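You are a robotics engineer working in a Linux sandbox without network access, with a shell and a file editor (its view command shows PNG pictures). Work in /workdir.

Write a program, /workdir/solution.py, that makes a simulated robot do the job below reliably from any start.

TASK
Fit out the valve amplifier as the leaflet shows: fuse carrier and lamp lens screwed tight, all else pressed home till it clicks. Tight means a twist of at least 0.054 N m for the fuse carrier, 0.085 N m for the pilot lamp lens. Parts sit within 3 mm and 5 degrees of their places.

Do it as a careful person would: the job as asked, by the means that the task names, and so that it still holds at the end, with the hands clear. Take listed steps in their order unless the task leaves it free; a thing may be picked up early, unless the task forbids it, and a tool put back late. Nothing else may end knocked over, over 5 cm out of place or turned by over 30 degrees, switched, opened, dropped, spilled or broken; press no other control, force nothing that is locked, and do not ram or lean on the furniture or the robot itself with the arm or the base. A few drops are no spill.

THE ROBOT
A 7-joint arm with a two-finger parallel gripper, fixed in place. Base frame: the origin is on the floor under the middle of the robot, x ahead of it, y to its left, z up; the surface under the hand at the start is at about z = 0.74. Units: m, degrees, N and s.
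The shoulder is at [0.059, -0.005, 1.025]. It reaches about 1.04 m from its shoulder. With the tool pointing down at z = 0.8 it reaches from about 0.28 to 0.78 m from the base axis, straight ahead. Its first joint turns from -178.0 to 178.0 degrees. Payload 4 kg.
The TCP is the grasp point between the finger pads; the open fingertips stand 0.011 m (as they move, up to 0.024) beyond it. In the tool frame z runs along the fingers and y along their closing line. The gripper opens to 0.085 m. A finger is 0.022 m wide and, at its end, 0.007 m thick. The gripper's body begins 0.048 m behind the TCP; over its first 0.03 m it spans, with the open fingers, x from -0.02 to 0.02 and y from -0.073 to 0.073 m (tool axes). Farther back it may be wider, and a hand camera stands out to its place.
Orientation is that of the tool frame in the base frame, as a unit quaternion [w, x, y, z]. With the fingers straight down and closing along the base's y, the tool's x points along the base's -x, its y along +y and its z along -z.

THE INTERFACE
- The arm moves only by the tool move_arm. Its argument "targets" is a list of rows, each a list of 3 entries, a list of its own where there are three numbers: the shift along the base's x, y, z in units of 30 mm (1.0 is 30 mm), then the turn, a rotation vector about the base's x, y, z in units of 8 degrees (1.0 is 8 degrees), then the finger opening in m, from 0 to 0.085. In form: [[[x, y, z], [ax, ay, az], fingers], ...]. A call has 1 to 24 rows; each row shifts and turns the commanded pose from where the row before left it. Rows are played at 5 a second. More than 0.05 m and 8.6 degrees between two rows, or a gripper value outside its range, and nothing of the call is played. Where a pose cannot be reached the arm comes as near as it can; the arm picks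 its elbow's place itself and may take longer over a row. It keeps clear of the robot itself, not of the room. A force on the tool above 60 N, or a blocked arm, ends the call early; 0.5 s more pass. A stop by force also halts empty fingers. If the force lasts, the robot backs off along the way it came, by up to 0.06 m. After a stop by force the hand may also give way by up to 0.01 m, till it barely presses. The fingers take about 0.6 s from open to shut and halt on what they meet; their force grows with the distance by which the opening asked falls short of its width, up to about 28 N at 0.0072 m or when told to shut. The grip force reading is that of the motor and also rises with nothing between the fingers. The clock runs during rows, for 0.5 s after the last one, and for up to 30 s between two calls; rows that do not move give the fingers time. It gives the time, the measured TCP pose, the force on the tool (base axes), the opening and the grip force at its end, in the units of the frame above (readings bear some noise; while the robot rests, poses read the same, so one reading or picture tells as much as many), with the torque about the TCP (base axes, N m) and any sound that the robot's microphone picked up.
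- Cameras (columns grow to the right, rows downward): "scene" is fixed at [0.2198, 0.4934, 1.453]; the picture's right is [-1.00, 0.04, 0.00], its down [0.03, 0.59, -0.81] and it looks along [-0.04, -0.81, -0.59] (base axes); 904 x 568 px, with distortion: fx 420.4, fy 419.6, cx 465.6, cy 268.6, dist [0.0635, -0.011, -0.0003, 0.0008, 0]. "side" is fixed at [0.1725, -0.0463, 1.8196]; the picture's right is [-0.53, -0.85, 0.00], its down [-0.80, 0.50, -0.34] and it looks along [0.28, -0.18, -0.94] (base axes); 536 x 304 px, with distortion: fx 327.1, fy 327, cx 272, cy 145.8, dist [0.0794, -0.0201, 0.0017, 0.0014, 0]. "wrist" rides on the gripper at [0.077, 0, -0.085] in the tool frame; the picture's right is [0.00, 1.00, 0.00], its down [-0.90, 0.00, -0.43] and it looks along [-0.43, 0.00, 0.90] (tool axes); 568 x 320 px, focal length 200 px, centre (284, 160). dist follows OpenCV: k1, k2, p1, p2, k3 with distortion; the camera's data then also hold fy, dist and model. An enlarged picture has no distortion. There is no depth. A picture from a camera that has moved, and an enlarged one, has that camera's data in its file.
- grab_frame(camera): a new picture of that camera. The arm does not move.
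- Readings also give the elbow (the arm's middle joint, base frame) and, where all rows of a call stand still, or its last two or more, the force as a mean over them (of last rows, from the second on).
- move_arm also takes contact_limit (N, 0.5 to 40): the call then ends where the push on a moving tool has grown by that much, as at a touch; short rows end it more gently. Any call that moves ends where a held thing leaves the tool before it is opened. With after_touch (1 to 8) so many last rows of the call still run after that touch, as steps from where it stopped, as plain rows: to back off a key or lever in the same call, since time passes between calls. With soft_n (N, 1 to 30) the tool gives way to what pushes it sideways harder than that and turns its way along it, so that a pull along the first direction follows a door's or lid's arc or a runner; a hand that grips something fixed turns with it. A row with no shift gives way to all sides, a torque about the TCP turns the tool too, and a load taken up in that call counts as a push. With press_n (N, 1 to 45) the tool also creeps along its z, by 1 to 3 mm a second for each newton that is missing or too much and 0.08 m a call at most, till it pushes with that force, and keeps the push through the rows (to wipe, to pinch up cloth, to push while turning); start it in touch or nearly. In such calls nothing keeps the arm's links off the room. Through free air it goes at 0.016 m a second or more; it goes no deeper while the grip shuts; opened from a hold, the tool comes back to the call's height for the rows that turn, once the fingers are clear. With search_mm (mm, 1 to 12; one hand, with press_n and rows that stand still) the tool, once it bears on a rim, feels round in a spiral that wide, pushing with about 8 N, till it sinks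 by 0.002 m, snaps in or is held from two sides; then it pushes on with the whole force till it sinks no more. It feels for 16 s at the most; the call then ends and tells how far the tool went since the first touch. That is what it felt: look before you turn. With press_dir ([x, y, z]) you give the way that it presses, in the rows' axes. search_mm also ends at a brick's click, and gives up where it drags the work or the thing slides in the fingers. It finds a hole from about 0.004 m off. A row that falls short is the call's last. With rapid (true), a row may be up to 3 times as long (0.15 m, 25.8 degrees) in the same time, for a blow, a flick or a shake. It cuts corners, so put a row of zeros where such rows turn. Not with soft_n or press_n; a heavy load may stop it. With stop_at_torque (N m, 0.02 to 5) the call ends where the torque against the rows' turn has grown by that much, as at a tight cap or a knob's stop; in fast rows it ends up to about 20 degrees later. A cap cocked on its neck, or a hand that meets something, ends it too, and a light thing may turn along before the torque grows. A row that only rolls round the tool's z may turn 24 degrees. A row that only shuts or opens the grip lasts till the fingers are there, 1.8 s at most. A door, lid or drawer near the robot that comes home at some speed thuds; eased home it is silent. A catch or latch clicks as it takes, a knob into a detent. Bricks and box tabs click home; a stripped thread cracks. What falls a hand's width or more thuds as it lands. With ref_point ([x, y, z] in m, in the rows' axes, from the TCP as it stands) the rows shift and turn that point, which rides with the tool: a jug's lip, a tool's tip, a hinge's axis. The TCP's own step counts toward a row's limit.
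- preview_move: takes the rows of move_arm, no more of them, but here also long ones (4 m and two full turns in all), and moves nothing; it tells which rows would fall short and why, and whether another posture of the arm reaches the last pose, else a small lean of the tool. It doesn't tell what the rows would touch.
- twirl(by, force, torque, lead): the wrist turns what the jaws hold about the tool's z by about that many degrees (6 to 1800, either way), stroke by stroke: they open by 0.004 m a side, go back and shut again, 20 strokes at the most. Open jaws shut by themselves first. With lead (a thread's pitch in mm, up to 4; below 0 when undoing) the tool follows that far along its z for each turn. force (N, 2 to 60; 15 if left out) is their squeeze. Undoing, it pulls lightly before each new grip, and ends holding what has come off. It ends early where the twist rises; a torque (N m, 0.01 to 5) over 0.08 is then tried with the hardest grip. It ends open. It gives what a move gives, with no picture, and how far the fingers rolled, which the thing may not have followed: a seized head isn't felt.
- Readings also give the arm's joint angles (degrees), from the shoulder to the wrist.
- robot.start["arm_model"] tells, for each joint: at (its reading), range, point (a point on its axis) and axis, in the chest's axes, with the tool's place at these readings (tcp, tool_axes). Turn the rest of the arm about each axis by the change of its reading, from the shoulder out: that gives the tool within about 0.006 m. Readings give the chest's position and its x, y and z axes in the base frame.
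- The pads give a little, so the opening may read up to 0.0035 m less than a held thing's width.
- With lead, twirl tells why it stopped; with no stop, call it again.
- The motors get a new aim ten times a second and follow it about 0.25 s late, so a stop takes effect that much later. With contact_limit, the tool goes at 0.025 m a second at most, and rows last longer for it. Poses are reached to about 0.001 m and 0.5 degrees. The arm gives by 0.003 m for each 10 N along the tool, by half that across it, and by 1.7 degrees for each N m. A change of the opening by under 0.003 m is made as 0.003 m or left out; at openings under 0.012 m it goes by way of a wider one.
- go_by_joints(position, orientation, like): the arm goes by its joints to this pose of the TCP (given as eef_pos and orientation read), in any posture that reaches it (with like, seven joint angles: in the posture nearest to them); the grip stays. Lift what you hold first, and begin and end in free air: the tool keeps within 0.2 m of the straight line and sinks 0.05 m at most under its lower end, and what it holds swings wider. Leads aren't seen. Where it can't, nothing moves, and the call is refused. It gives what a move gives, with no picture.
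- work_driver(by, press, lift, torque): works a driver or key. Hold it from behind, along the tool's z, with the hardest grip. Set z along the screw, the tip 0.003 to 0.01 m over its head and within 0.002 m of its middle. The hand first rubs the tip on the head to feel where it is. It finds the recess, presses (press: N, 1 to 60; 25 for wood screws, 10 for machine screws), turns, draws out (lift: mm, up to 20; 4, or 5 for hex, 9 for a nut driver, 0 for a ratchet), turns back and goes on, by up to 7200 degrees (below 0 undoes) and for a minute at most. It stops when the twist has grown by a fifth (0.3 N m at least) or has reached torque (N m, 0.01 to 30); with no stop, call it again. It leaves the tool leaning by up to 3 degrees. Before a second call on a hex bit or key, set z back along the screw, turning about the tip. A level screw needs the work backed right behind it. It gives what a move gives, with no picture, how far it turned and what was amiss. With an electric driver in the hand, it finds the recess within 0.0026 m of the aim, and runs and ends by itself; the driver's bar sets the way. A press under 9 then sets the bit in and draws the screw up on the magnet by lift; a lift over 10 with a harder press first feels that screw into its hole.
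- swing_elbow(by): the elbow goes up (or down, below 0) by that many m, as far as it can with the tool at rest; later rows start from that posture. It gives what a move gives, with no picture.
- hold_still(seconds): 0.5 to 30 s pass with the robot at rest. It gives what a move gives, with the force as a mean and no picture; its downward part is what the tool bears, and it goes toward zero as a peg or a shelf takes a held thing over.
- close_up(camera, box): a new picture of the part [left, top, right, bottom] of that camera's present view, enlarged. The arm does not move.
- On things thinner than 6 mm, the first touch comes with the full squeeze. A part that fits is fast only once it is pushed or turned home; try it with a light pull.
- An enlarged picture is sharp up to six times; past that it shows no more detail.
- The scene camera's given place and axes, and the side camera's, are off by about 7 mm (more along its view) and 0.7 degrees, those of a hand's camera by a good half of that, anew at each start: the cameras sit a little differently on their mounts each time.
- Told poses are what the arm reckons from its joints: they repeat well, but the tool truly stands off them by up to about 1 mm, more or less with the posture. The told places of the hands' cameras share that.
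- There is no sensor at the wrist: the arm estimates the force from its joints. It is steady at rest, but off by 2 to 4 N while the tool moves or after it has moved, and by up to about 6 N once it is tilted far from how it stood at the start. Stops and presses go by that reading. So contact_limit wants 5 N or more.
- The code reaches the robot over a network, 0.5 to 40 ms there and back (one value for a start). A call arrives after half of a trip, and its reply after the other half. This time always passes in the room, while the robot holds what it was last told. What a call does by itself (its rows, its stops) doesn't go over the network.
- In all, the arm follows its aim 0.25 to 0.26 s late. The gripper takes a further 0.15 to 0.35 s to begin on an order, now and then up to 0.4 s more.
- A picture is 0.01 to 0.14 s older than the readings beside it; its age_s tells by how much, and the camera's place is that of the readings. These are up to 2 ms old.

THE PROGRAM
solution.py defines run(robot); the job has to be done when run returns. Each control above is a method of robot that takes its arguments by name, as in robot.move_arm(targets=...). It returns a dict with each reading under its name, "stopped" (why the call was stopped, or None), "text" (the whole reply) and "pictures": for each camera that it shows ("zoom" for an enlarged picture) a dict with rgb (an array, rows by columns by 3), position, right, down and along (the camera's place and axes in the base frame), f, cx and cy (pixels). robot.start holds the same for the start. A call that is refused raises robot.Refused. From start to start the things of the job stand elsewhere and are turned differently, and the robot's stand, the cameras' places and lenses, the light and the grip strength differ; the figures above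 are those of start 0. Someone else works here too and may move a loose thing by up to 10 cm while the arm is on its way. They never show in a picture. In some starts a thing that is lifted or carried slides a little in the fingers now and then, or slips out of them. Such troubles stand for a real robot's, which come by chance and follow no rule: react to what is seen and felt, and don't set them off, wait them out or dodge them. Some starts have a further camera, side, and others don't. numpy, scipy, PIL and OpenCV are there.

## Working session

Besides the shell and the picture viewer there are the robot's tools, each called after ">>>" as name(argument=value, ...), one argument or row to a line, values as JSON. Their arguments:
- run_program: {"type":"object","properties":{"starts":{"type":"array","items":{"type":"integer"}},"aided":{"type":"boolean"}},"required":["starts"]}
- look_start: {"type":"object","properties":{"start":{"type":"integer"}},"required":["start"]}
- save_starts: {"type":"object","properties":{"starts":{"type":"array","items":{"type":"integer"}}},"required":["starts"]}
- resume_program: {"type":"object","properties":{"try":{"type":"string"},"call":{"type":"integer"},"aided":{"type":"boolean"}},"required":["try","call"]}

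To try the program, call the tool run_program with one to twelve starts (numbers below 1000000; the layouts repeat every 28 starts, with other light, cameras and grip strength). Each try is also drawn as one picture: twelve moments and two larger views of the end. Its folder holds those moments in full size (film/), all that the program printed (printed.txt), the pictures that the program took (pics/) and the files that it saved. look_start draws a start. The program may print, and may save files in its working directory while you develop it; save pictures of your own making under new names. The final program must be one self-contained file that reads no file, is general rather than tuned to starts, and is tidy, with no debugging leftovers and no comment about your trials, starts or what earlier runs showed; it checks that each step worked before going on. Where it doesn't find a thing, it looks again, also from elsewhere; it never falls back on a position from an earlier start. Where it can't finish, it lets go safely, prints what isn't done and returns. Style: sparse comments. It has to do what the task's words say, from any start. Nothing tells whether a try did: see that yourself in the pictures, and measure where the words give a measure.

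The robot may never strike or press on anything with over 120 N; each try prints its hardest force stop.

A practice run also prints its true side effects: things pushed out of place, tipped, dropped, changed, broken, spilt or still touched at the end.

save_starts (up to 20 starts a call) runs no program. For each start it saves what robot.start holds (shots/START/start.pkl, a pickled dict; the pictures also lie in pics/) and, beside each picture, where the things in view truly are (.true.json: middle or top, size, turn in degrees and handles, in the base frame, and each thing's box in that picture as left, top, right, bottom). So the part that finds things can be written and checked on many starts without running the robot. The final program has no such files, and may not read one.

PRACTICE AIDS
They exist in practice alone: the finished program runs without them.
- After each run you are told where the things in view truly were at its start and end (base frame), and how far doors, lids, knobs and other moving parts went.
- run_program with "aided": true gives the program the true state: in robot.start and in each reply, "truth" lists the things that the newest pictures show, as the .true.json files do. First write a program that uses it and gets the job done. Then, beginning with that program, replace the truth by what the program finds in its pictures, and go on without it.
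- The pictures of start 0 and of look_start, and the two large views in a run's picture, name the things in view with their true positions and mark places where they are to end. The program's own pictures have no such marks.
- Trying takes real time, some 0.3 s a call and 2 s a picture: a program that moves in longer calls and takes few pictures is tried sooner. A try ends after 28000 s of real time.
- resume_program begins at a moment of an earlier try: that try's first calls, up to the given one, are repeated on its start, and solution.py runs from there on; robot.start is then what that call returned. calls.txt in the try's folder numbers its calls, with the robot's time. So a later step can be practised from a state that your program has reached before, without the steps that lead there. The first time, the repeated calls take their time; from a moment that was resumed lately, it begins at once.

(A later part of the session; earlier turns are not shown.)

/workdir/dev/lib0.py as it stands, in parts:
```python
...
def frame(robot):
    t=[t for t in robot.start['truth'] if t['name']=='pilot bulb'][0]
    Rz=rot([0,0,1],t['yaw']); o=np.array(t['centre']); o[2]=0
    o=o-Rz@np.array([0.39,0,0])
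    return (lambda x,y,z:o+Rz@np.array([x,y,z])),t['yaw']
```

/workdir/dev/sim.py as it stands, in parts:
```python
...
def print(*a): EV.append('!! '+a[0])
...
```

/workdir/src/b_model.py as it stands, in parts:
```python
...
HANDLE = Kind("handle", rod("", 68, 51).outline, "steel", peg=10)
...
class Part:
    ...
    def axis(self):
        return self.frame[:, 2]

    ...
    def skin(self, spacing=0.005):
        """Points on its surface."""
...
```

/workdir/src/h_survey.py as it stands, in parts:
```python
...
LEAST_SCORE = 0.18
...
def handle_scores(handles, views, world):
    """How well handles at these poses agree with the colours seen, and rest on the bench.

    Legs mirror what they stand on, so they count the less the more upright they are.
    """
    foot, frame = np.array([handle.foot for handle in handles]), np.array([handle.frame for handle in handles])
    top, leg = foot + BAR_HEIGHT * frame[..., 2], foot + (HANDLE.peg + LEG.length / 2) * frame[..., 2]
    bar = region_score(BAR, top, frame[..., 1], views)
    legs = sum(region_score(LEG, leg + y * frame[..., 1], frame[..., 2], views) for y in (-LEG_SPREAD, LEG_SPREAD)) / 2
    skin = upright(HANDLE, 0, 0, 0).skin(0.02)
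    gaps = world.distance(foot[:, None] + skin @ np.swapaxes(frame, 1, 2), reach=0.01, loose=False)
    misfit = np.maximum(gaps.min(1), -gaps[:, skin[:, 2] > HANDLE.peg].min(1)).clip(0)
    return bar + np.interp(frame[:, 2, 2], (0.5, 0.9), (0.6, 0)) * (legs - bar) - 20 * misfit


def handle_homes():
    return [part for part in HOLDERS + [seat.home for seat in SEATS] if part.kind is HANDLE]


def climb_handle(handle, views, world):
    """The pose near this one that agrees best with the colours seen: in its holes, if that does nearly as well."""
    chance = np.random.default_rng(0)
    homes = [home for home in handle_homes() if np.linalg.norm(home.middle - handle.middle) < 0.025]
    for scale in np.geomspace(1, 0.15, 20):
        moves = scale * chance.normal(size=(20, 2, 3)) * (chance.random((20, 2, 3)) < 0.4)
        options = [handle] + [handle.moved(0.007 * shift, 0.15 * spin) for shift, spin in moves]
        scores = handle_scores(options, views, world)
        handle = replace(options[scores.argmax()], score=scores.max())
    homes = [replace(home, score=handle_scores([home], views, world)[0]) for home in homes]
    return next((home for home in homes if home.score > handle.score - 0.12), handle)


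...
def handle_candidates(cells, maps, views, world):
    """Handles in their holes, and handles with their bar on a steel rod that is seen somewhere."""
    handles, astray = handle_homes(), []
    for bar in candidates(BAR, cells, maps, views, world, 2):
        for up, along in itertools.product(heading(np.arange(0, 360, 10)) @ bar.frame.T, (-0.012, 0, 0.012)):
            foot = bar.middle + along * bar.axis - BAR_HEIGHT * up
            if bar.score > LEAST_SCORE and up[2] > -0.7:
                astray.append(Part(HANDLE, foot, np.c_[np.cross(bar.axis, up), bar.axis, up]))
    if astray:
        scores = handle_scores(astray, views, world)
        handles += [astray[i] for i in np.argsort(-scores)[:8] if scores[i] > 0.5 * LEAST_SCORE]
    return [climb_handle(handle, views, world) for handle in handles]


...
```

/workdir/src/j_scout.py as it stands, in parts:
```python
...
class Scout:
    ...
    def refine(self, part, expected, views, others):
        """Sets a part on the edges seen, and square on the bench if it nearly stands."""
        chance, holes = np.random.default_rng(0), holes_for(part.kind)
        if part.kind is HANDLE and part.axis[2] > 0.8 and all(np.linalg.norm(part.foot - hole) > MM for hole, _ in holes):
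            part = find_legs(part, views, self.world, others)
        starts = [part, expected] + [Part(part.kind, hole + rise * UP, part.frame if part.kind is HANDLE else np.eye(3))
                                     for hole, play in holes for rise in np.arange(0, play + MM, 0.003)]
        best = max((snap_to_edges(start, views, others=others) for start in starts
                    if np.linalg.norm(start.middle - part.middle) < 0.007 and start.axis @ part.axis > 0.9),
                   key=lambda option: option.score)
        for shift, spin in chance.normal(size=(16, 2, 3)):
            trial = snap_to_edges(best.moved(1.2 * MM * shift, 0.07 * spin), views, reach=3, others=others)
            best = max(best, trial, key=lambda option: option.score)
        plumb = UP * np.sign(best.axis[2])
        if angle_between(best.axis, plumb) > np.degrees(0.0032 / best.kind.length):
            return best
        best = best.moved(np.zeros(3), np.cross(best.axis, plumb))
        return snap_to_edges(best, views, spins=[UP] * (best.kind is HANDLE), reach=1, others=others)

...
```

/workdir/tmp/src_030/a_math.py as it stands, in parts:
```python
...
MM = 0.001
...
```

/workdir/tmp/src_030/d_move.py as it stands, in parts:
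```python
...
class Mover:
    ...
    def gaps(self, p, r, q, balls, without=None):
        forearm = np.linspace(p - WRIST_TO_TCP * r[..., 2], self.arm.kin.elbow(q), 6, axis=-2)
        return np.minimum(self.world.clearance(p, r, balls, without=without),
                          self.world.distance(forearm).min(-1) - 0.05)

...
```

```bash
cd /workdir; sort tmp/a.txt tmp/b.txt | python3 -c "
import sys,re
for l in sys.stdin:
    if 'ERR' in l: print(l.strip()); continue
    a,b=l.split('|'); k=lambda s:sorted(re.findall(r'\[(\S+ t\d+)',s))
    if k(a)!=k(b): print(l.strip())
" | cut -c1-250
```

```text
015s10/003 2 [310,20,792 t0 0.47] [250,20,792 t0 0.43] | [310,20,792 t0 0.47] [250,20,792 t0 0.43] [-385,-231,729 t2 0.31] 3
015s10/006 2 [250,20,792 t0 0.45] [310,20,792 t0 0.44] | [250,20,792 t0 0.45] [310,20,792 t0 0.44] [-383,-227,729 t6 0.32] 4
015s10/012 2 [310,20,792 t0 0.47] [250,20,792 t0 0.40] | [310,20,792 t0 0.47] [250,20,792 t0 0.40] [-385,-235,729 t4 0.31] 4
015s10/015 2 [310,20,792 t0 0.44] [250,20,792 t0 0.43] | [310,20,792 t0 0.44] [250,20,792 t0 0.43] [-383,-229,729 t2 0.33] 4
015s10/045 2 [250,20,792 t0 0.51] [310,20,792 t0 0.51] | [250,20,792 t0 0.51] [310,20,792 t0 0.51] [-246,-196,729 t2 0.27] [-387,-223,738 t16 0.22] 3
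016s0/011 2 [310,20,792 t0 0.51] [250,20,792 t0 0.43] | [310,20,792 t0 0.51] [250,20,792 t0 0.43] [-322,-189,729 t0 0.30] 4
016s2/013 2 [310,20,792 t0 0.43] [250,20,792 t0 0.36] | [310,20,792 t0 0.43] [250,20,792 t0 0.36] [-259,-229,729 t1 0.30] [-417,-216,728 t23 0.24] 3
016s8/011 2 [310,20,792 t0 0.44] [250,20,792 t0 0.38] | [310,20,792 t0 0.44] [250,20,792 t0 0.38] [-242,-208,738 t14 0.21] 3
017s11/001 2 [310,20,792 t0 0.45] [250,20,792 t0 0.40] | [310,20,792 t0 0.45] [250,20,792 t0 0.40] [-237,-125,740 t15 0.25] 4
017s13/007 2 [310,20,792 t0 0.45] [250,20,792 t0 0.43] [-342,-214,755 t117 0.27] | [310,20,792 t0 0.45] [250,20,792 t0 0.43] [-438,-180,729 t1 0.28] [-343,-215,758 t114 0.25] 4
017s3/001 2 [310,20,792 t0 0.46] [250,20,792 t0 0.44] | [310,20,792 t0 0.46] [250,20,792 t0 0.44] [-312,-213,729 t2 0.32] [-371,-212,737 t12 0.20] 3
017s4/018 2 [310,20,792 t0 0.41] [250,20,792 t0 0.36] [-303,-227,750 t81 0.27] | [310,20,792 t0 0.41] [250,20,792 t0 0.36] [-283,-199,729 t0 0.32] [-303,-226,749 t91 0.26] 4
017s4/059 2 [310,20,792 t0 0.38] [250,20,792 t0 0.38] [-307,-223,743 t99 0.33] | [310,20,792 t0 0.38] [250,20,792 t0 0.38] [-306,-225,758 t108 0.30] 5
017s5/001 2 [310,20,792 t0 0.48] [250,20,792 t0 0.45] | [310,20,792 t0 0.48] [250,20,792 t0 0.45] [-328,-225,729 t1 0.32] [-252,-205,738 t20 0.23] 3
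017s5/035 2 [310,20,792 t0 0.43] [250,20,792 t0 0.43] | [310,20,792 t0 0.43] [250,20,792 t0 0.43] [-417,-263,728 t24 0.23] 4
017s5/065 2 [250,20,792 t0 0.53] [310,20,792 t0 0.48] | [250,20,792 t0 0.53] [310,20,792 t0 0.48] [406,-204,729 t0 0.36] 3
017s6/046 2 [52,-227,746 t91 0.52] [310,20,792 t0 0.46] [-331,-183,747 t78 0.19] | [52,-227,747 t90 0.51] [310,20,792 t0 0.46] [-360,-204,728 t24 0.21] 4
017s6/089 2 [52,-226,746 t89 0.47] [310,20,792 t0 0.45] | [310,20,792 t0 0.45] 3
017s6/095 1 [52,-226,746 t90 0.47] | [52,-226,747 t89 0.47] 3
017s6/098 1 [52,-227,746 t89 0.53] | [52,-227,746 t90 0.52] 4
017s6/101 1 [51,-226,746 t89 0.41] | [51,-226,746 t90 0.41] 3
017s7/001 2 [310,20,792 t0 0.47] [250,20,792 t0 0.40] | [310,20,792 t0 0.47] [250,20,792 t0 0.40] [-358,-230,729 t2 0.32] 3
017s7/055 2 [250,20,792 t0 0.48] [310,20,792 t0 0.48] | [250,20,792 t0 0.48] [310,20,792 t0 0.48] [-356,-229,729 t4 0.32] 4
018s1/001 2 [310,20,792 t0 0.45] [250,20,792 t0 0.42] | [310,20,792 t0 0.45] [250,20,792 t0 0.42] [-409,-208,729 t2 0.30] [-231,-272,736 t26 0.22] 3
018s10/001 2 [310,20,792 t0 0.46] [250,20,792 t0 0.42] | [310,20,792 t0 0.46] [250,20,792 t0 0.42] [-387,-237,729 t4 0.34] 4
018s2/001 2 [310,20,792 t0 0.44] [250,20,792 t0 0.38] | [310,20,792 t0 0.44] [250,20,792 t0 0.38] [-253,-235,719 t13 0.22] [-417,-219,719 t13 0.20] 3
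018s28/001 2 [310,20,792 t0 0.44] [250,20,792 t0 0.41] | [310,20,792 t0 0.44] [250,20,792 t0 0.41] [-323,-189,729 t0 0.29] 4
018s28/019 2 [310,20,792 t0 0.49] [250,20,792 t0 0.46] | [310,20,792 t0 0.49] [250,20,792 t0 0.46] [-321,-188,729 t2 0.32] 4
018s31/001 2 [310,20,792 t0 0.46] [250,20,792 t0 0.43] | [310,20,792 t0 0.46] [250,20,792 t0 0.43] [-315,-214,729 t6 0.32] 3
018s32/001 2 [310,20,792 t0 0.49] [250,20,792 t0 0.47] [-302,-225,752 t77 0.28] | [310,20,792 t0 0.49] [250,20,792 t0 0.47] [-283,-199,729 t2 0.30] 4
018s33/001 2 [310,20,792 t0 0.44] [250,20,792 t0 0.38] | [310,20,792 t0 0.44] [250,20,792 t0 0.38] [-252,-213,729 t6 0.31] 3
018s33/058 2 [310,20,792 t0 0.46] [250,20,792 t0 0.46] | [310,20,792 t0 0.46] [250,20,792 t0 0.46] [-417,-264,728 t24 0.22] 3
018s33/084 2 [278,28,774 t88 0.28] | [317,13,793 t1 0.40] [278,28,774 t89 0.27] 3
018s33/085 2 [278,28,775 t90 0.39] | [317,8,793 t2 0.41] 4
018s33/090 1 [-187,-42,796 t77 0.19] |  1
018s33/092 1 [-187,-41,794 t74 0.24] | [-175,-29,817 t26 0.42] [-186,-42,795 t75 0.25] 2
018s34/001 2 [310,20,792 t0 0.46] [250,20,792 t0 0.41] | [310,20,792 t0 0.46] [250,20,792 t0 0.41] [-301,-200,729 t13 0.28] [-358,-203,728 t24 0.24] 3
018s35/001 2 [310,20,792 t0 0.41] [250,20,792 t0 0.39] | [310,20,792 t0 0.41] [250,20,792 t0 0.39] [-358,-228,729 t4 0.30] [-234,-194,729 t2 0.29] 3
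018s35/018 2 [250,20,792 t0 0.43] [310,20,792 t0 0.43] | [250,20,792 t0 0.43] [310,20,792 t0 0.43] [-359,-229,729 t0 0.31] 4
018s39/001 2 [310,20,792 t0 0.53] [250,20,792 t0 0.47] | [310,20,792 t0 0.53] [250,20,792 t0 0.47] [-238,-124,740 t15 0.27] [-226,-132,739 t14 0.25] 4
018s41/001 2 [310,20,792 t0 0.42] [250,20,792 t0 0.36] | [310,20,792 t0 0.42] [250,20,792 t0 0.36] [-441,-181,729 t7 0.28] 3
018s41/014 2 [250,20,792 t0 0.55] [310,20,792 t0 0.48] [-331,-216,770 t108 0.23] | [250,20,792 t0 0.55] [310,20,792 t0 0.48] [-338,-219,769 t110 0.20] 3
018s41/022 2 [310,20,792 t0 0.49] [250,20,792 t0 0.48] | [310,20,792 t0 0.49] [250,20,792 t0 0.48] [-435,-180,729 t3 0.28] 3
018s41/027 2 [250,20,792 t0 0.49] [310,20,792 t0 0.43] [-331,-217,770 t107 0.21] | [250,20,792 t0 0.49] [310,20,792 t0 0.43] [-335,-215,762 t104 0.20] 3
018s41/030 2 [310,20,792 t0 0.46] [250,20,792 t0 0.43] | [310,20,792 t0 0.46] [250,20,792 t0 0.43] [-438,-180,729 t1 0.29] 3
018s41/031 2 [250,20,792 t0 0.46] [310,20,792 t0 0.46] [-341,-214,756 t114 0.30] | [250,20,792 t0 0.46] [310,20,792 t0 0.46] [-341,-213,759 t114 0.29] 2
018s41/033 2 [250,20,792 t0 0.50] [310,20,792 t0 0.43] [-330,-218,768 t108 0.21] | [250,20,792 t0 0.50] [310,20,792 t0 0.43] [-438,-180,729 t0 0.28] [-330,-217,765 t101 0.20] 4
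018s41/036 2 [310,20,792 t0 0.48] [250,20,792 t0 0.46] [-345,-222,773 t140 0.19] | [310,20,792 t0 0.48] [250,20,792 t0 0.46] [-439,-174,721 t13 0.18] 4
018s41/038 2 [310,20,792 t0 0.46] [250,20,792 t0 0.38] | [310,20,792 t0 0.46] [250,20,792 t0 0.38] [-436,-181,729 t1 0.29] 3
018s41/067 2 [310,20,792 t0 0.45] [250,20,792 t0 0.44] | [310,20,792 t0 0.45] [250,20,792 t0 0.44] [-438,-181,729 t0 0.29] 3
018s9/001 2 [310,20,792 t0 0.43] [250,20,792 t0 0.41] | [310,20,792 t0 0.43] [250,20,792 t0 0.41] [-273,-249,729 t1 0.31] 4
018s9/007 2 [310,20,792 t0 0.40] [250,20,792 t0 0.39] | [310,20,792 t0 0.40] [250,20,792 t0 0.39] [-264,-251,738 t20 0.23] 3
019s56/001 2 [310,20,792 t0 0.44] [250,20,792 t0 0.39] | [310,20,792 t0 0.44] [250,20,792 t0 0.39] [-322,-190,729 t0 0.29] [-268,-217,729 t10 0.29] 3
019s57/050 2 [310,20,792 t0 0.46] [250,20,792 t0 0.45] | [310,20,792 t0 0.46] [250,20,792 t0 0.45] [-407,-202,729 t1 0.31] 3
019s58/001 2 [310,20,792 t0 0.42] [250,20,792 t0 0.40] | [310,20,792 t0 0.42] [250,20,792 t0 0.40] [-406,-221,729 t1 0.30] [-254,-234,738 t13 0.24] 3
019s59/001 2 [310,20,792 t0 0.46] [250,20,792 t0 0.41] | [310,20,792 t0 0.46] [250,20,792 t0 0.41] [-369,-217,729 t0 0.31] [-307,-200,737 t25 0.24] 3
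019s60/001 2 [310,20,792 t0 0.47] [250,20,792 t0 0.42] [-301,-223,752 t76 0.30] | [310,20,792 t0 0.47] [250,20,792 t0 0.42] [-304,-226,750 t86 0.28] 3
019s61/001 2 [310,20,792 t0 0.43] [250,20,792 t0 0.41] | [310,20,792 t0 0.43] [250,20,792 t0 0.41] [-327,-219,729 t12 0.29] [-415,-265,728 t24 0.22] 3
019s62/001 2 [310,20,792 t0 0.46] [250,20,792 t0 0.40] | [310,20,792 t0 0.46] [250,20,792 t0 0.40] [-346,-207,729 t4 0.31] [-292,-189,738 t18 0.22] 3
019s63/001 2 [310,20,792 t0 0.38] [250,20,792 t0 0.37] | [310,20,792 t0 0.38] [250,20,792 t0 0.37] [-359,-233,729 t1 0.29] 3
019s63/031 2 [250,20,792 t0 0.31] [310,20,792 t0 0.31] | [251,11,795 t3 0.44] [310,20,792 t0 0.31] [-359,-230,729 t1 0.29] [-241,-200,738 t13 0.21] 4
019s63/069 2 [310,20,792 t0 0.38] [250,20,792 t0 0.37] | [310,20,792 t0 0.38] [250,20,792 t0 0.37] [-358,-231,729 t2 0.31] 4
019s63/071 2 [250,20,792 t0 0.33] [310,20,792 t0 0.27] | [249,13,796 t3 0.46] [309,13,795 t4 0.40] [-362,-231,729 t7 0.27] 3
019s63/106 1 [310,20,792 t0 0.33] | [298,12,798 t25 0.46] 3
019s64/001 2 [310,20,792 t0 0.44] [250,20,792 t0 0.42] | [310,20,792 t0 0.44] [250,20,792 t0 0.42] [-247,-212,729 t3 0.32] [-247,-198,728 t25 0.20] 3
019s66/001 2 [310,20,792 t0 0.45] [250,20,792 t0 0.42] | [310,20,792 t0 0.45] [250,20,792 t0 0.42] [-387,-234,729 t1 0.30] 4
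019s68/001 2 [310,20,792 t0 0.45] [250,20,792 t0 0.42] | [310,20,792 t0 0.45] [250,20,792 t0 0.42] [-218,-214,719 t14 0.18] 2
019s69/001 2 [310,20,792 t0 0.46] [250,20,792 t0 0.39] | [310,20,792 t0 0.46] [250,20,792 t0 0.39] [-437,-179,729 t1 0.29] 4
019s69/008 2 [310,20,792 t0 0.46] [250,20,792 t0 0.45] [-346,-221,775 t140 0.18] | [310,20,792 t0 0.46] [250,20,792 t0 0.45] [-439,-181,729 t5 0.30] 3
022s20/001 2 [310,20,792 t0 0.41] [250,20,792 t0 0.36] | [310,20,792 t0 0.41] [250,20,792 t0 0.36] [-330,-180,729 t0 0.28] [-229,-178,729 t1 0.21] 4
022s20/002 2 [250,20,792 t0 0.46] [310,20,792 t0 0.46] | [250,20,792 t0 0.46] [310,20,792 t0 0.46] [-445,-161,729 t5 0.28] [-229,-175,729 t1 0.20] 4
022s20/008 2 [-302,-294,746 t88 0.56] [310,20,792 t0 0.47] | [-302,-294,746 t90 0.55] [310,20,792 t0 0.47] [-227,-175,729 t0 0.25] 4
022s20/012 2 [-303,-294,745 t91 0.51] [310,20,792 t0 0.43] | [-302,-294,746 t90 0.50] [310,20,792 t0 0.43] [-229,-175,730 t0 0.20] 4
022s23/001 2 [310,20,792 t0 0.45] [250,20,792 t0 0.42] | [310,20,792 t0 0.45] [250,20,792 t0 0.42] [-423,-229,720 t13 0.18] 3
022s24/001 2 [310,20,792 t0 0.47] [250,20,792 t0 0.42] | [310,20,792 t0 0.47] [250,20,792 t0 0.42] [-343,-236,729 t3 0.30] 4
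024s19/001 2 [310,20,792 t0 0.45] [250,20,792 t0 0.42] | [310,20,792 t0 0.45] [250,20,792 t0 0.42] [-329,-215,729 t12 0.30] [-337,-217,738 t13 0.20] 3
024s19/018 2 [310,20,792 t0 0.42] [250,20,792 t0 0.37] | [310,20,792 t0 0.42] [250,20,792 t0 0.37] [-256,-191,738 t22 0.21] [-346,-213,738 t20 0.20] 4
027s4/041 2 [310,20,792 t0 0.42] [250,20,792 t0 0.42] | [310,20,792 t0 0.42] [250,20,792 t0 0.42] [-290,-240,729 t4 0.31] [-282,-199,729 t0 0.31] 5
027s9/045 2 [250,20,792 t0 0.44] [310,20,792 t0 0.43] | [250,20,792 t0 0.44] [310,20,792 t0 0.43] [-243,-181,729 t4 0.29] 4
029s121/001 2 [310,20,792 t0 0.46] [250,20,792 t0 0.46] | [310,20,792 t0 0.46] [250,20,792 t0 0.46] [-271,-248,729 t7 0.30] [-431,-222,729 t2 0.28] 4
029s123/001 2 [310,20,792 t0 0.39] [250,20,792 t0 0.38] | [310,20,792 t0 0.39] [250,20,792 t0 0.38] [-238,-124,741 t16 0.26] [-438,-239,728 t24 0.20] 4
029s125/001 2 [310,20,792 t0 0.42] [250,20,792 t0 0.35] | [310,20,792 t0 0.42] [250,20,792 t0 0.35] [-437,-181,729 t1 0.27] 2
```

```bash
cd /workdir; cat src/c_world.py; cat src/i_grasp.py
```

```text
# ---------------------------------------------------------------- what is in the way


def tip_reach(opening):
    """How far the fingertips stand beyond the TCP."""
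    return np.sqrt(0.0575 ** 2 - (0.037 - (0.0854 - opening) / 2) ** 2) - 0.033


@functools.lru_cache(maxsize=None)
def hand_balls(opening):
    """The hand as balls (x, y, z, radius) in the tool frame."""
    h, t = opening / 2 / MM, tip_reach(opening) / MM
    knuckle = np.interp(h, [0, 10, 42.7], [58, 61, 64.4]), np.interp(h, [0, 10, 42.7], [-67.5, -71, -90])
    finger = [(x, h + 3.5, t - z, 3.5) for x in (-7.5, 0, 7.5) for z in (3.5, 9, 15, 21, 27, 34)]
    finger += [(x, h + y, t - 0.5, 0.5) for x in (-10.5, 0, 10.5) for y in (0.5, 6.5)]
    finger += [(x, h + 9, t - z, 5) for x in (-3, 3) for z in (11, 19, 27, 35)]
    finger += [(x, h + y, t - 49.5, 8) for x in (-7.5, 7.5) for y in (9, 17, 25)]
    finger += [(x, y, z, 8) for x in (-7, 7) for y, z in np.linspace((h + 26, t - 50), knuckle, 4)[1:]]
    finger += [(x, y, z, 7) for x in (-12.5, 12.5) for y, z in np.linspace((h + 8, t - 47), (13, -78), 4)[:3]]
    finger += [(x, 10, -59, 10) for x in (-9, 9)] + [(0, 24, -84, 20), (0, 46, -88, 15)]
    finger += [(60, 24, -150, 26), (82, 14, -102, 24)]
    body = [(0, 0, -110, 39), (0, 0, -135, 40), (-42, 0, -100, 19), (-42, 0, -116, 19), (52, 0, -112, 20)]
    body += [(0, 0, -z, 49) for z in (165, 200, 240, 275, 310)]
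    return np.array(finger + [(x, -y, z, r) for x, y, z, r in finger] + body) * MM


def drum_distance(points, middle, axis, half, radius):
    local = points - middle.astype(points.dtype)
    along = local @ axis.astype(points.dtype)
    a = np.abs(along) - half
    b = np.sqrt(np.maximum(np.einsum("...i,...i", local, local) - along ** 2, 0)) - radius
    return np.hypot(np.maximum(a, 0), np.maximum(b, 0)) + np.minimum(np.maximum(a, b), 0)


def box_distance(points, middle, half, axes):
    d = np.abs((points - middle.astype(points.dtype)) @ axes.astype(points.dtype)) - half.astype(points.dtype)
    outside = np.maximum(d, 0)
    depth = np.minimum(np.maximum(np.maximum(d[:, 0], d[:, 1]), d[:, 2]), 0)
    return np.sqrt(np.einsum("ij,ij->i", outside, outside)) + depth


def distance_to(parts, points):
    return np.min([drum_distance(points, *drum) for part in parts for drum in part.drums()]
                  or [np.ones(points.shape[:-1])], 0)


def box(ranges):
    low, high = np.reshape(ranges, (3, 2)).T * MM
    return (low + high) / 2, (high - low) / 2, np.eye(3)


UNSEEN = [box((-650, -150, -400, 400, 740, 855)), box((-700, 700, -400, 400, 740, 825))]  # where parts may stand


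class World:
    """Boxes and cylinders, with the distance to them."""

    def __init__(self):
        self.boxes = {name: box(ranges) for name, ranges in BLOCKS.items()}
        self.boxes["leaflet"] = np.array([0.015, 0.348, 0.810]), np.array([0.28, 0.175, 0.1]), turn(EX, 53.5)
        self.unseen = UNSEEN
        self.fitted, self.loose, self.heaps = [], [], []
        self.place_chassis(np.zeros(3), np.eye(3))

    def place_chassis(self, p, r):
        """Sets the chassis, with its seats, at this pose; it stands loose on the board."""
        for name, ranges in CHASSIS.items():
            middle, half, _ = box(ranges)
            self.boxes[name] = p + r @ middle, half, r
        self.posts = [(p + r @ [x * MM, y * MM, DECK], UP, top * MM - DECK, radius * MM) for x, y, radius, top in POSTS]
        for seat in SEATS:
            seat.home.foot, seat.home.frame = p + r @ seat.on_chassis, r

    def distance(self, points, reach=0.08, without=None, loose=True):
        """Distance from points to all that lies within reach of them."""
        flat = points.reshape(-1, 3).astype(np.float32)
        nearest = np.full(len(flat), reach, np.float32)
        if not len(flat):
            return nearest.reshape(points.shape[:-1])
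        columns = np.ascontiguousarray(flat.T)
        low, high = columns.min(1), columns.max(1)
        parts = self.fitted + self.loose * loose
        drums = self.posts + self.heaps * loose + [d for part in parts if part is not without for d in part.drums()]
        solids = [(box_distance, b, np.abs(b[2]) @ b[1]) for b in [*self.boxes.values()] + self.unseen * loose]
        solids += [(drum_distance, d, np.abs(d[1]) * d[2] + d[3]) for d in drums]
        for measure, solid, span in solids:
            first, last = solid[0] - span - reach, solid[0] + span + reach
            if (first < high).all() and (last > low).all():
                near = np.flatnonzero((columns[2] < last[2]) & (columns[0] > first[0]) & (columns[0] < last[0])
                                      & (columns[1] > first[1]) & (columns[1] < last[1]))
                nearest[near] = np.minimum(nearest[near], measure(flat[near], *solid))
        return nearest.reshape(points.shape[:-1])

    def clearance(self, p, r, balls, **options):
        """The least gap between the balls, riding with the tool, and the world, for each pose."""
        points = p[..., None, :] + balls[:, :3] @ np.swapaxes(r, -1, -2)
        return (self.distance(points, **options) - balls[:, 3]).min(-1)


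# ---------------------------------------------------------------- choosing a grasp

PAD_HALF, PAD_LENGTH = 0.011, 0.035
SIDE_GAP = 3 * MM


@dataclass(eq=False)
class Grasp:
    """A pose of the tool in a part's frame."""
    p: np.ndarray
    r: np.ndarray
    width: float
    cost: float = 0.0

    @property
    def tilt(self):
        return angle_between(self.r[:, 2], -UP)


def gap_to(part, p, r, opening):
    balls = hand_balls(round(opening, 4))
    return (distance_to([part], p[..., None, :] + balls[:, :3] @ r.T) - balls[:, 3]).min(-1)


def pinches(kind, low, high, tilts, backs, least=7):
    """Grasps of a turned part, between two heights, with the fingers coming from its x side."""
    heights = np.arange(low, high, 0.5) * MM
    width = round(2 * kind.radius_at(heights).max(), 4)
    tip = tip_reach(width)
    for tilt, side, back in itertools.product(tilts, (1, -1), backs):
        along = -slant(0, tilt)
        r = np.c_[np.cross(side * EY, along), side * EY, along]
        depths = np.array([-3.4, 0, 3.5, 8] if tilt > 10 else [0]) * MM
        if 20 < tilt < 90:  # with the pads' corner just off the ground that the part lies on
            skimming = (np.array([1.7, 2.5]) * MM - kind.radius - PAD_HALF * along[2]) / along[0]
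            depths = np.r_[depths, skimming[skimming < 3.5 * MM]]
        for depth in depths if back <= high - low + 8 else ():
            p = (high - back) * MM * UP + (depth - tip) * along
            x, _, z = ((heights[:, None] * UP - p) @ r).T
            bite = np.min([PAD_HALF - np.abs(x), tip - z, z - tip + PAD_LENGTH], 0) / MM
            contact = 0.5 * (bite > 0).sum()
            if contact >= least and bite.max() >= 2.5:
                yield Grasp(p, r, width, max(22 - contact, 0) / 12 + max(6 - bite.max(), 0) / 3)


def sound(kind, grasps):
    """Those of the grasps in which only the pads touch the part, the best first."""
    part = Part(kind, np.zeros(3), np.eye(3))
    return sorted((replace(grasp, cost=grasp.cost + grasp.tilt / 30) for grasp in grasps
                   if gap_to(part, grasp.p, grasp.r, grasp.width + 1.5 * MM) > 0), key=lambda grasp: grasp.cost)


@functools.lru_cache(maxsize=None)
def grasps_of(kind):
    if kind is HANDLE:
        bar = Part.about(BAR, BAR_HEIGHT * UP, EY)
        rolls = [Part(BAR, bar.foot, np.c_[up, np.cross(EY, up), EY]) for up in slant(0, np.arange(-90, 91, 15))]
        grasps = [Grasp(roll.foot + roll.frame @ g.p, roll.frame @ g.r, g.width, g.cost)
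                  for roll in rolls for g in pinches(BAR, 0, 70, (90, 70, 50), (35,))]
    else:
        tilts, backs = (0, 4, 15, 30, 45, 60, 75, 90, 110, 130, 145), (2, 5, 8, 11, 15, 18, 21, 29)
        grasps = [grasp for low, high in kind.grips for grasp in pinches(kind, low, high, tilts, backs)]
    return sound(kind, grasps)


@functools.lru_cache(maxsize=None)
def makeshift_grasps_of(kind):
    """Grasps that are good only to move a small part: by a rim, a thin end or the pads' edge, or from end to end."""
    grasps = []
    for low, high, _ in np.array(kind.drums) / MM if kind.length < 0.05 else ():
        grasps += pinches(kind, low, high, (45, 60, 75, 90, 105, 120, 135), np.arange(-7, high - low + 8, 4), 3)
    grasps = sound(kind, grasps)
    if kind.length < 0.062:
        grasps += [Grasp(kind.length / 2 * UP + aside * MM * EY + (tip_reach(kind.length) - 0.005) * EX,
                         np.c_[-side * EY, side * UP, -EX], round(kind.length, 4), 5 + abs(aside) / 7)
                   for aside in (0, 3.5, -3.5, 7, -7) for side in (1, -1)]
    return grasps


def tool_poses(grasps, part):
    """For each grasp, the tool's poses all round the part."""
    if part.kind is HANDLE:
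        frames = part.frame @ turn(UP, np.array([0, 180]))
    else:
        x = unit(np.cross(np.cross(part.axis, UP if abs(part.axis[2]) < 0.98 else EX), part.axis))
        frames = np.c_[x, np.cross(part.axis, x), part.axis] @ turn(UP, np.arange(0, 360, 15))
    p, r = np.array([grasp.p for grasp in grasps]), np.array([grasp.r for grasp in grasps])
    return part.foot + np.einsum("sij,gj->gsi", frames, p), frames @ r[:, None]


def way_up(part):
    """The first move of a part that is taken up: out of its hole, if it stands in one."""
    holes = [hole for hole, _ in holes_for(part.kind)] if part.axis[2] > 0.9 else []
    if any(np.linalg.norm(part.foot[:2] - hole[:2]) < 0.006 for hole in holes):
        tops = [seat.clear for seat in SEATS
                if seat.home.kind is part.kind and np.linalg.norm(part.foot[:2] - seat.home.foot[:2]) < 0.006]
        return part.axis * (max(tops, default=part.foot[2] + part.kind.peg) + 0.006 - part.foot[2])
    return 0.008 * UP


def way_down(seat):
    return (seat.clear + 0.010 - seat.home.foot[2]) * UP


@dataclass
class Pick:
    grasp: Grasp
    p: np.ndarray
    r: np.ndarray
    start: np.ndarray
    opening: float
    settled: Part  # the part as it lies once the fingers have shut
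    cost: float


@dataclass
class Shove:
    p: np.ndarray
    r: np.ndarray
    way: np.ndarray
    slack: float  # till the fingertips touch
    length: float


class Planner:
    """Weighs grasps by the room that the hand and the arm have where a part lies and where it is to go."""

    def __init__(self, mover):
        self.mover, self.arm, self.world = mover, mover.arm, mover.world
        self.failed = []

    def strain(self, grasps, part, lift, without=None, spare=2 * SIDE_GAP, least=LEAST_GAP):
        """The tool's poses round the part and their cost, infinite where the hand cannot be."""
        p, r = tool_poses(grasps, part)
        shape = p.shape[:2]
        p, r = p.reshape(-1, 3), r.reshape(-1, 3, 3)
        widths = np.repeat([grasp.width for grasp in grasps], shape[1])
        cost = np.full(len(p), np.inf)
        for width in set(widths):
            some = np.flatnonzero((widths == width) & (r[:, 2, 2] < 0.1))
            if not len(some):
                continue
            q, room = self.arm.kin.inverse(p[some], r[some])
            room = np.minimum(room, self.arm.kin.room_beside(p[some] + lift, r[some], q))
            balls = np.unique(np.vstack([hand_balls(round(min(width + extra, FULL_OPEN), 4))
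                                         for extra in np.linspace(0, spare, 2 + int(spare / 0.02))]), axis=0)
            balls[:, 3] += 0.03 * np.maximum(-balls[:, 2], 0)
            gap = np.where(room > 3 * (least - LEAST_GAP) / MM, 0.01, -1)
            for group in (balls[:, 3] > 0.016, balls[:, 3] < 0.002, (balls[:, 3] >= 0.002) & (balls[:, 3] <= 0.016)):
                free = gap > least
                gap[free] = np.minimum(gap[free], self.world.clearance(
                    p[some[free]], r[some[free]], balls[group], reach=balls[group, 3].max() + 0.01, without=without))
            awkward = np.maximum(8 - room, 0) / 8 + np.maximum(20 - np.abs(q[:, 5]), 0) / 10 + np.abs(q[:, 6]) / 900
            cost[some] = np.where(gap > least, awkward + np.maximum(5 - gap / MM, 0) / 3, np.inf)
        return p.reshape(*shape, 3), r.reshape(*shape, 3, 3), cost.reshape(shape)

    def way_out(self, p, r, opening, part, least=LEAST_GAP):
        """The point, clear of the part, from which the open hand slides straight to this pose."""
        rising, q = unit(UP - r[:, 1] * r[2, 1]), self.arm.kin.inverse(p, r)[0]
        for way in (-r[:, 2], unit(rising - r[:, 2]), rising):
            line = p + np.arange(0, 0.1, 0.005)[:, None] * way
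            gaps = gap_to(part, line, r, opening)
            line = line[:5 + np.argmax(np.r_[gaps[4:-1] > 0.012, True])]
            rs, balls = np.broadcast_to(r, (len(line), 3, 3)), body_balls(opening)
            if (gaps.min() > 0 and self.world.clearance(line, rs, balls, without=part).min() > least
                    and self.arm.kin.room_beside(line, rs, q).min() > -4
                    and self.mover.stations(line[-1], r, q, balls)):
                return line[-1]
        return None

    def pick(self, part, grasps, weigh, settled=None, spare=2 * SIDE_GAP):
        """The best pick of the part; weigh gives what the grasps cost afterwards."""
        settled, options = settled or part, []
        for i in range(0, len(grasps), 30):
            chunk = grasps[i:i + 30]
            if len(options) >= 20 and chunk[0].cost > options[4][0]:
                break
            after = weigh(chunk)
            chunk, after = [grasp for grasp, a in zip(chunk, after) if a < np.inf], after[after < np.inf]
            if chunk:
                p, r, cost = self.strain(chunk, settled, way_up(settled), part, spare)
                for other in self.failed:
                    cost += 3 * ((np.linalg.norm(p - other.p, axis=-1) < 0.015)
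                                 & (np.linalg.norm(r - other.r, axis=(-1, -2)) < 0.6))
                options += [(cost[g, s] + after[g] + chunk[g].cost, chunk[g], p[g, s], r[g, s])
                            for g, s in np.argwhere(cost < np.inf)]
                options.sort(key=lambda option: option[0])
        for cost, grasp, p, r in options[:40]:
            loaded = body_balls(grasp.width, settled.seen_from(p, r))
            if not self.mover.stations(p + way_up(settled), r, self.arm.kin.inverse(p, r)[0], loaded, part):
                continue
            for extra in (0.010, 0.005, 0):
                opening = min(grasp.width + spare + extra, FULL_OPEN)
                if not extra or self.world.clearance(p, r, body_balls(opening), without=part) > extra / 3:
                    start = self.way_out(p, r, opening, part)
                    if start is not None:
                        return Pick(grasp, p, r, start, opening, settled, cost)
        return None

    def pick_for(self, part, seat):
        """A pick that also serves to put the part on its seat."""
        return self.pick(part, [grasp for grasp in grasps_of(part.kind) if grasp.tilt < 91],
                         lambda grasps: self.strain(grasps, seat.home, way_down(seat), part)[2].min(1))

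    def pick_to_move(self, part, forced=False):
        """Any pick; a forced one turns or shifts a lying part as the fingers shut."""
        def weigh(grasps):
            return np.array([abs(grasp.tilt - 75) / 60 - grasp.tilt / 30 + 3 for grasp in grasps])

        aside = unit(np.cross(part.axis, UP) + 1e-9)
        sides = grasps_of(part.kind)
        ways = [(sides, 0, 0, 6), (sides, 3, 0, 6), (makeshift_grasps_of(part.kind), 0, 0, 6)]
        if forced:
            ways = [(sides, 0, 20, 22), (sides, 7, 0, 14), (sides, 0, 42, 45)]  # shift, turn and spare opening
        for grasps, shift, spin, spare in ways:
            for sign in (1, -1) if shift or spin else (0,):
                settled = part.moved(sign * shift * MM * aside, np.radians(sign * spin) * UP)
                found = self.pick(part, grasps, weigh, settled, spare * MM)
                if found:
                    return found
        return None

    def lanes(self, part, way, lengths):
        """Poses of the shut hand behind the part, its gap to it, and the cost of pushing it so far."""
        skin, balls, aside = part.skin(), body_balls(0), np.cross(UP, way)
        grid = np.meshgrid(range(0, 360, 90), (0, 12, -12, 25, -25, 42, -42), range(-30, 46, 15), range(-8, 9, 4))
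        spin, roll, pitch, off = (g.ravel() for g in grid)
        r = turn(way, roll) @ turn(aside, pitch) @ hand_axes(bearing(way) + spin)
        rear = part.middle if abs(part.axis @ way) < 0.9 else part.at(part.kind.length * (part.axis @ way < 0))
        rear = rear - way * (((rear - skin) @ way).max() + 0.018)
        height = skin[:, 2].min() + 0.004 - (r[:, 2] @ balls[:, :3].T - balls[:, 3]).min(1)
        p = rear + r[..., 2] * ((height - rear[2]) / r[:, 2, 2])[:, None] + off[:, None] * MM * aside
        slack = (distance_to([part], p[:, None] + balls[:, :3] @ np.swapaxes(r, 1, 2)) - balls[:, 3]).min(1)
        crooked = np.hypot(roll, pitch) / 40 + np.abs(off) / 5
        p, r, slack, crooked = (x[(slack > 0.003) & (slack < 0.012)] for x in (p, r, slack, crooked))
        q, cost, costs = self.arm.kin.inverse(p, r)[0], crooked.copy(), []
        for length in lengths:
            free = cost < np.inf
            at = p[free] + (length + slack[free, None] * (length > 0)) * way
            gap = self.world.clearance(at, r[free], balls, reach=0.06, without=part)
            fits = (gap > 2 * MM) & (self.arm.kin.room_beside(at, r[free], q[free]) > 0)
            cost[free] = np.where(fits, np.maximum(cost[free], crooked[free] + 2 - gap.clip(0, 0.004) / 0.002), np.inf)
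            costs.append(cost.copy())
        return p, r, slack, np.array(costs)

    def shove(self, part, forced=False):
        """The shortest push with the shut fingertips that slides the part to where it can be picked.

        A forced one may roll it, or only bring it further into the open.
        """
        ways, lengths, skin = heading(np.arange(0, 360, 45)), np.arange(0, 0.161, 0.01), part.skin()
        if abs(part.axis[2]) < 0.9:
            ways = [way for way in (*ways[::2], *heading(bearing(part.axis) + np.arange(0, 360, 90)))
                    if abs(way @ part.axis) > 0.9 or forced]
        elif part.kind.peg:  # it stands in a hole, or would topple
            return None
        grasps, options = grasps_of(part.kind) + makeshift_grasps_of(part.kind) * forced, []
        for way in ways:
            rubs = self.world.distance(skin + lengths[:, None, None] * way, without=part).min(1)
            ground = self.world.distance(np.r_[part.middle[:2], skin[:, 2].min()] + lengths[:, None] * way, loose=False)
            count = np.argmin(np.r_[(rubs > min(rubs[0], 0) - 0.003) & (ground < ground[0] + 0.003), False])
            p, r, slack, costs = self.lanes(part, way, lengths[:count])
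            inward = way @ unit((self.arm.kin.shoulder - part.middle) * [1, 1, 0])
            for k in range(2, np.isfinite(costs).any(1).sum()):
                picks = self.strain(grasps, part.moved(lengths[k - 1] * way), 0.008 * UP, part)[2]
                freed = (picks < 2).sum() >= 3
                if freed or forced and inward > -0.3:
                    worth = lengths[k] / 0.03 if freed else 12 - 3 * inward - min(lengths[k], 0.05) / 0.02
                    options += [(cost + worth, Shove(p[i], r[i], way, slack[i], lengths[k]))
                                for i, cost in enumerate(costs[k]) if cost < np.inf]
                if freed:
                    break
        for _, shove in sorted(options, key=lambda option: option[0])[:20]:
            ends = shove.p, shove.p + shove.length * shove.way
            if not any(np.allclose(shove.r, other.r) for other in self.failed) and all(
                    self.mover.stations(p, shove.r, self.arm.kin.inverse(p, shove.r)[0], body_balls(0), without)
                    for p, without in zip(ends, (None, part))):
                return shove
        return None

    def way_to_move(self, part):
        return self.pick_to_move(part) or self.shove(part) or self.pick_to_move(part, forced=True)

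    def hindrance(self, part):
        """A neighbour that keeps the hand from the part and can itself be moved."""
        loose = self.world.loose
        near = [other for other in sorted(loose, key=lambda other: distance_to([other], part.middle))
                if other is not part and distance_to([other], part.middle) < 0.2][:5]
        for group in [[other] for other in near] + [near[:count] for count in range(2, len(near) + 1)]:
            self.world.loose = [other for other in loose if other not in group]
            helps = self.way_to_move(part)
            self.world.loose = loose
            for other in group[::-1] if helps else ():
                if self.way_to_move(other):
                    return other
        return None

    def places(self, grasp, target, lift, without=None):
        """Poses of the tool that hold the part at the target, the best first."""
        p, r, cost = (x[0] for x in self.strain([grasp], target, lift, without, least=0))
        cost = cost + np.abs(self.arm.kin.inverse(p, r)[0] - self.arm.q).max(-1) / 300 + 12 * np.abs(r[:, 2, 1])
        return [(cost[i], p[i], r[i]) for i in np.argsort(cost) if cost[i] < np.inf]

    def open_spots(self):
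        """A few places on the table, well away from the other parts and in easy reach."""
        spots = np.array([[x, y, TABLE] for x in np.arange(-0.30, 0.41, 0.05) for y in (-0.23, -0.26, -0.29)])
        crowding = np.maximum(0.1 - distance_to(self.world.loose, spots), 0) / 0.01
        stretch = np.abs(np.linalg.norm((spots - self.arm.kin.shoulder)[:, :2], axis=1) - 0.5) / 0.08
        return spread_out(spots, np.tile(UP, (len(spots), 1)), -crowding - stretch - (spots[:, 1] < -0.28), 0.12, 3)[0]

    def lay_downs(self, grasp):
        """Tool poses that put the load down in the open, first those from which it goes straight to its seat."""
        kind = self.arm.load.kind
        seat = next(seat for seat in SEATS if seat.home.kind is kind and seat.home not in self.world.fitted)
        onward = [g for g in grasps_of(kind) if g.tilt < 91]
        onward = [g for g, cost in zip(onward, self.strain(onward, seat.home, way_down(seat))[2].min(1)) if cost < 2]
        spots, options = self.open_spots(), []
        for tilts in ((90,) if kind.peg else (0, 90), (72, 108), (55, 125)):
            for spot, tilt, yaw in itertools.product(spots, tilts, range(0, 360, 30)):
                if yaw and not tilt:
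                    continue
                frame = turn(UP, yaw) @ turn(EY, tilt)
                target = Part(kind, spot - frame[:, 2] * kind.length / 2, frame)
                target = target.moved((TABLE - target.skin()[:, 2].min()) * UP)
                rolling_off = abs(target.axis[0]) * (1 if tilt == 90 else 20)
                for cost, p, r in self.places(grasp, target.moved(MM * UP), 0.02 * UP)[:1]:
                    fitting = [g for g in onward if (g.tilt > 25) == (tilt > 0)][:40]
                    then = min(self.strain(fitting, target, 0.01 * UP)[2].min(1) + [g.cost for g in fitting]
                               if fitting else [20])
                    options.append((cost + rolling_off + min(then, 20), p, r))
            if options:
                break
        return [(p, r) for _, p, r in sorted(options, key=lambda option: option[0])]
```

```bash
cd /workdir; grep -n "handle\|^bench\|chassis" runs/019_start63/log.txt | cut -c1-200 | tail -32; cat runs/030_start1029/printed.txt; ls runs/030_start1029/ runs/030_start1029/film; ls runs/030_start1029/pics | wc -l; tail -5 runs/030_start1029/calls.txt | cut -c1-150
```

```text
13:bench [0.4883 0.5113 0.0004] -44.91549130185056 [-0.0018  0.0075  0.0022  0.0036  0.01    0.0185] shoulder [ 0.0577 -0.6646  1.0246]
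47:       handle      [250.  20. 792.] az    0 tilt   0.0 sc 0.37
48:       handle      [310.  20. 792.] az    0 tilt   0.0 sc 0.38
325:       handle      [250.  20. 792.] az    0 tilt   0.0 sc 0.31
326:       handle      [310.  20. 792.] az    0 tilt   0.0 sc 0.31
717:       handle      [250.  20. 792.] az    0 tilt   0.0 sc 0.37
718:       handle      [310.  20. 792.] az    0 tilt   0.0 sc 0.38
762:       handle      [250.  20. 792.] az    0 tilt   0.0 sc 0.33
763:       handle      [310.  20. 792.] az    0 tilt   0.0 sc 0.27
898:       handle      [250.  20. 792.] az    0 tilt   0.0 sc 0.44
899:       handle      [310.  20. 792.] az    0 tilt   0.0 sc 0.43
1051:== seat 17 handle left grommets call 1086 sim 2207 real 2152
1056:  examine #99 handle      [250.7  20.2 792.8] az  -11 tilt   0.0 sc 0.22 no truth moved [0.7 0.2 0.8] 0
1087:== seat 18 handle right grommets call 1121 sim 2261 real 2210
1092:  examine #103 handle      [309.6  20.4 786.7] az -180 tilt   6.8 sc 0.29 no truth moved [-0.4  0.4 -5.3] 7
1097:PRINT handle, right grommets: a handle seems to have been moved
1101:  examine #105 LOST handle      [309.6  20.4 786.7] az -180 tilt   6.8 sc 0.29 no truth
1102:PRINT handle, right grommets: a handle is not where it was
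1135:       handle      [310.  20. 792.] az    0 tilt   0.0 sc 0.33
1139:  examine #107 handle      [308.4  21.8 789.6] az  -13 tilt   0.0 sc 0.22 no truth moved [-1.6  1.8 -2.4] 0
handle, right grommets: the handle slipped out
not done: handle, right grommets
runs/030_start1029/:
calls.txt
film
film.png
pics
printed.txt
solution.py

runs/030_start1029/film:
00_0s.png
01_32s.png
02_89s.png
03_146s.png
04_208s.png
05_297s.png
06_581s.png
07_803s.png
08_991s.png
09_1158s.png
10_1432s.png
11_1649s.png
404
821 1639.5 s move_arm
822 1639.5 s close_up
823 1642.9 s move_arm
824 1642.9 s close_up
825 1649.3 s move_arm
```

```bash
cd /workdir; python3 - <<'E'
p='src/h_survey.py'; s=open(p).read()
s=s.replace("""    misfit = np.maximum(gaps.min(1), -gaps[:, skin[:, 2] > HANDLE.peg].min(1)).clip(0)
    return bar + np.interp(frame[:, 2, 2], (0.5, 0.9), (0.6, 0)) * (legs - bar) - 20 * misfit
""","""    hover, sink = gaps.min(1).clip(0), -gaps[:, skin[:, 2] > HANDLE.peg].min(1).clip(None, 0)
    return bar + np.interp(frame[:, 2, 2], (0.5, 0.9), (0.6, 0)) * (legs - bar) - 20 * hover - 50 * sink
""")
s=s.replace("""    handles, astray = handle_homes(), []
""","""    handles, lying, standing = handle_homes(), [], []
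""")
s=s.replace("""                astray.append(Part(HANDLE, foot, np.c_[np.cross(bar.axis, up), bar.axis, up]))
    if astray:
        scores = handle_scores(astray, views, world)
        handles += [astray[i] for i in np.argsort(-scores)[:8] if scores[i] > 0.5 * LEAST_SCORE]
""","""                (lying if up[2] < 0.7 else standing).append(
                    Part(HANDLE, foot, np.c_[np.cross(bar.axis, up), bar.axis, up]))
    for group in filter(None, (lying, standing)):
        scores = handle_scores(group, views, world)
        handles += [group[i] for i in np.argsort(-scores)[:8] if scores[i] > 0.3 * LEAST_SCORE]
""")
s=s.replace("home.score > handle.score - 0.12","home.score > handle.score - 0.15")
open(p,'w').write(s)
p='src/j_scout.py'; s=open(p).read()
s=s.replace("""        if part.kind is HANDLE and part.axis[2] > 0.8 and all(np.linalg.norm(part.foot - hole) > MM for hole, _ in holes):
""","""        astray = all(np.linalg.norm(part.foot - hole) > MM for hole, _ in holes)
        if part.kind is HANDLE and part.axis[2] > 0.8 and astray:
""")
open(p,'w').write(s)
E
cat dev/load.py; (python3 dev/t50.py 0 > tmp/a.txt 2>&1 &  python3 dev/t50.py 1 > tmp/b.txt 2>&1; wait); cat > dev/cmp50.py <<'E'
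import sys,re,numpy as np
for l in sorted(open('tmp/a.txt').readlines()+open('tmp/b.txt').readlines()):
    if 'ERR' in l: print(l.strip()); continue
    a,b=l.split('|'); k=lambda s:[np.array(list(map(float,re.split('[, t]+',x)))) for x in re.findall(r'\[(\S+ t\d+)',s)]
    A,B=k(a),k(b); near=lambda x,S:any(np.abs(x-y).max()<8 for y in S)
    if not(all(near(x,B) for x in A) and all(near(x,A) for x in B)):
        print(re.sub(r'\[(250|310),20,792 t0 ','[H',l.strip()))
E
python3 dev/cmp50.py | cut -c1-200
```

```text
import glob,pickle,time,sys
for _f in sorted(glob.glob('/workdir/src/*.py')): exec(compile(open(_f).read(),_f,'exec'))
np.set_printoptions(precision=4,suppress=True,linewidth=170)
sys.path.insert(0,'/workdir/dev')
from mont import mont
class Fake:
    Refused=KeyError
    def __init__(s,start): s.start=start
def start_of(n): return pickle.load(open(f'/workdir/shots/{n}/start.pkl','rb'))
def truth_of(n):
    import json
    seen={}
    for f in glob.glob(f'/workdir/shots/{n}/pics/*.true.json'):
        for t in json.load(open(f))['things']: seen[(t['name'],tuple(t['centre']))]=t
    return list(seen.values())
017s4/018 2 [H0.41] [H0.36] [-303,-227,750 t81 0.27] | [H0.41] [H0.36] [-305,-227,753 t99 0.25] 4
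017s4/059 2 [H0.38] [H0.38] [-307,-223,743 t99 0.33] | [H0.38] [H0.38] [-306,-226,758 t109 0.30] 4
017s6/046 2 [52,-227,746 t91 0.52] [H0.46] [-331,-183,747 t78 0.19] | [52,-227,747 t91 0.51] [H0.46] 4
018s33/084 2 [278,28,774 t88 0.28] | [317,13,793 t1 0.40] [278,28,774 t89 0.27] 2
018s33/085 2 [278,28,775 t90 0.39] | [317,8,793 t2 0.41] [278,28,775 t92 0.37] 6
018s33/090 1 [-187,-42,796 t77 0.19] |  2
018s33/092 1 [-187,-41,794 t74 0.24] | [-177,-28,816 t26 0.45] 3
018s41/014 2 [H0.55] [H0.48] [-331,-216,770 t108 0.23] | [H0.55] [H0.48] [-340,-219,768 t109 0.19] 3
018s41/036 2 [H0.48] [H0.46] [-345,-222,773 t140 0.19] | [H0.48] [H0.46] 3
018s41/067 2 [H0.45] [H0.44] | [H0.45] [H0.44] [-329,-214,769 t108 0.19] 3
019s60/001 2 [H0.47] [H0.42] [-301,-223,752 t76 0.30] | [H0.47] [H0.42] [-305,-225,753 t102 0.27] 4
019s69/008 2 [H0.46] [H0.45] [-346,-221,775 t140 0.18] | [H0.46] [H0.45] 4
```

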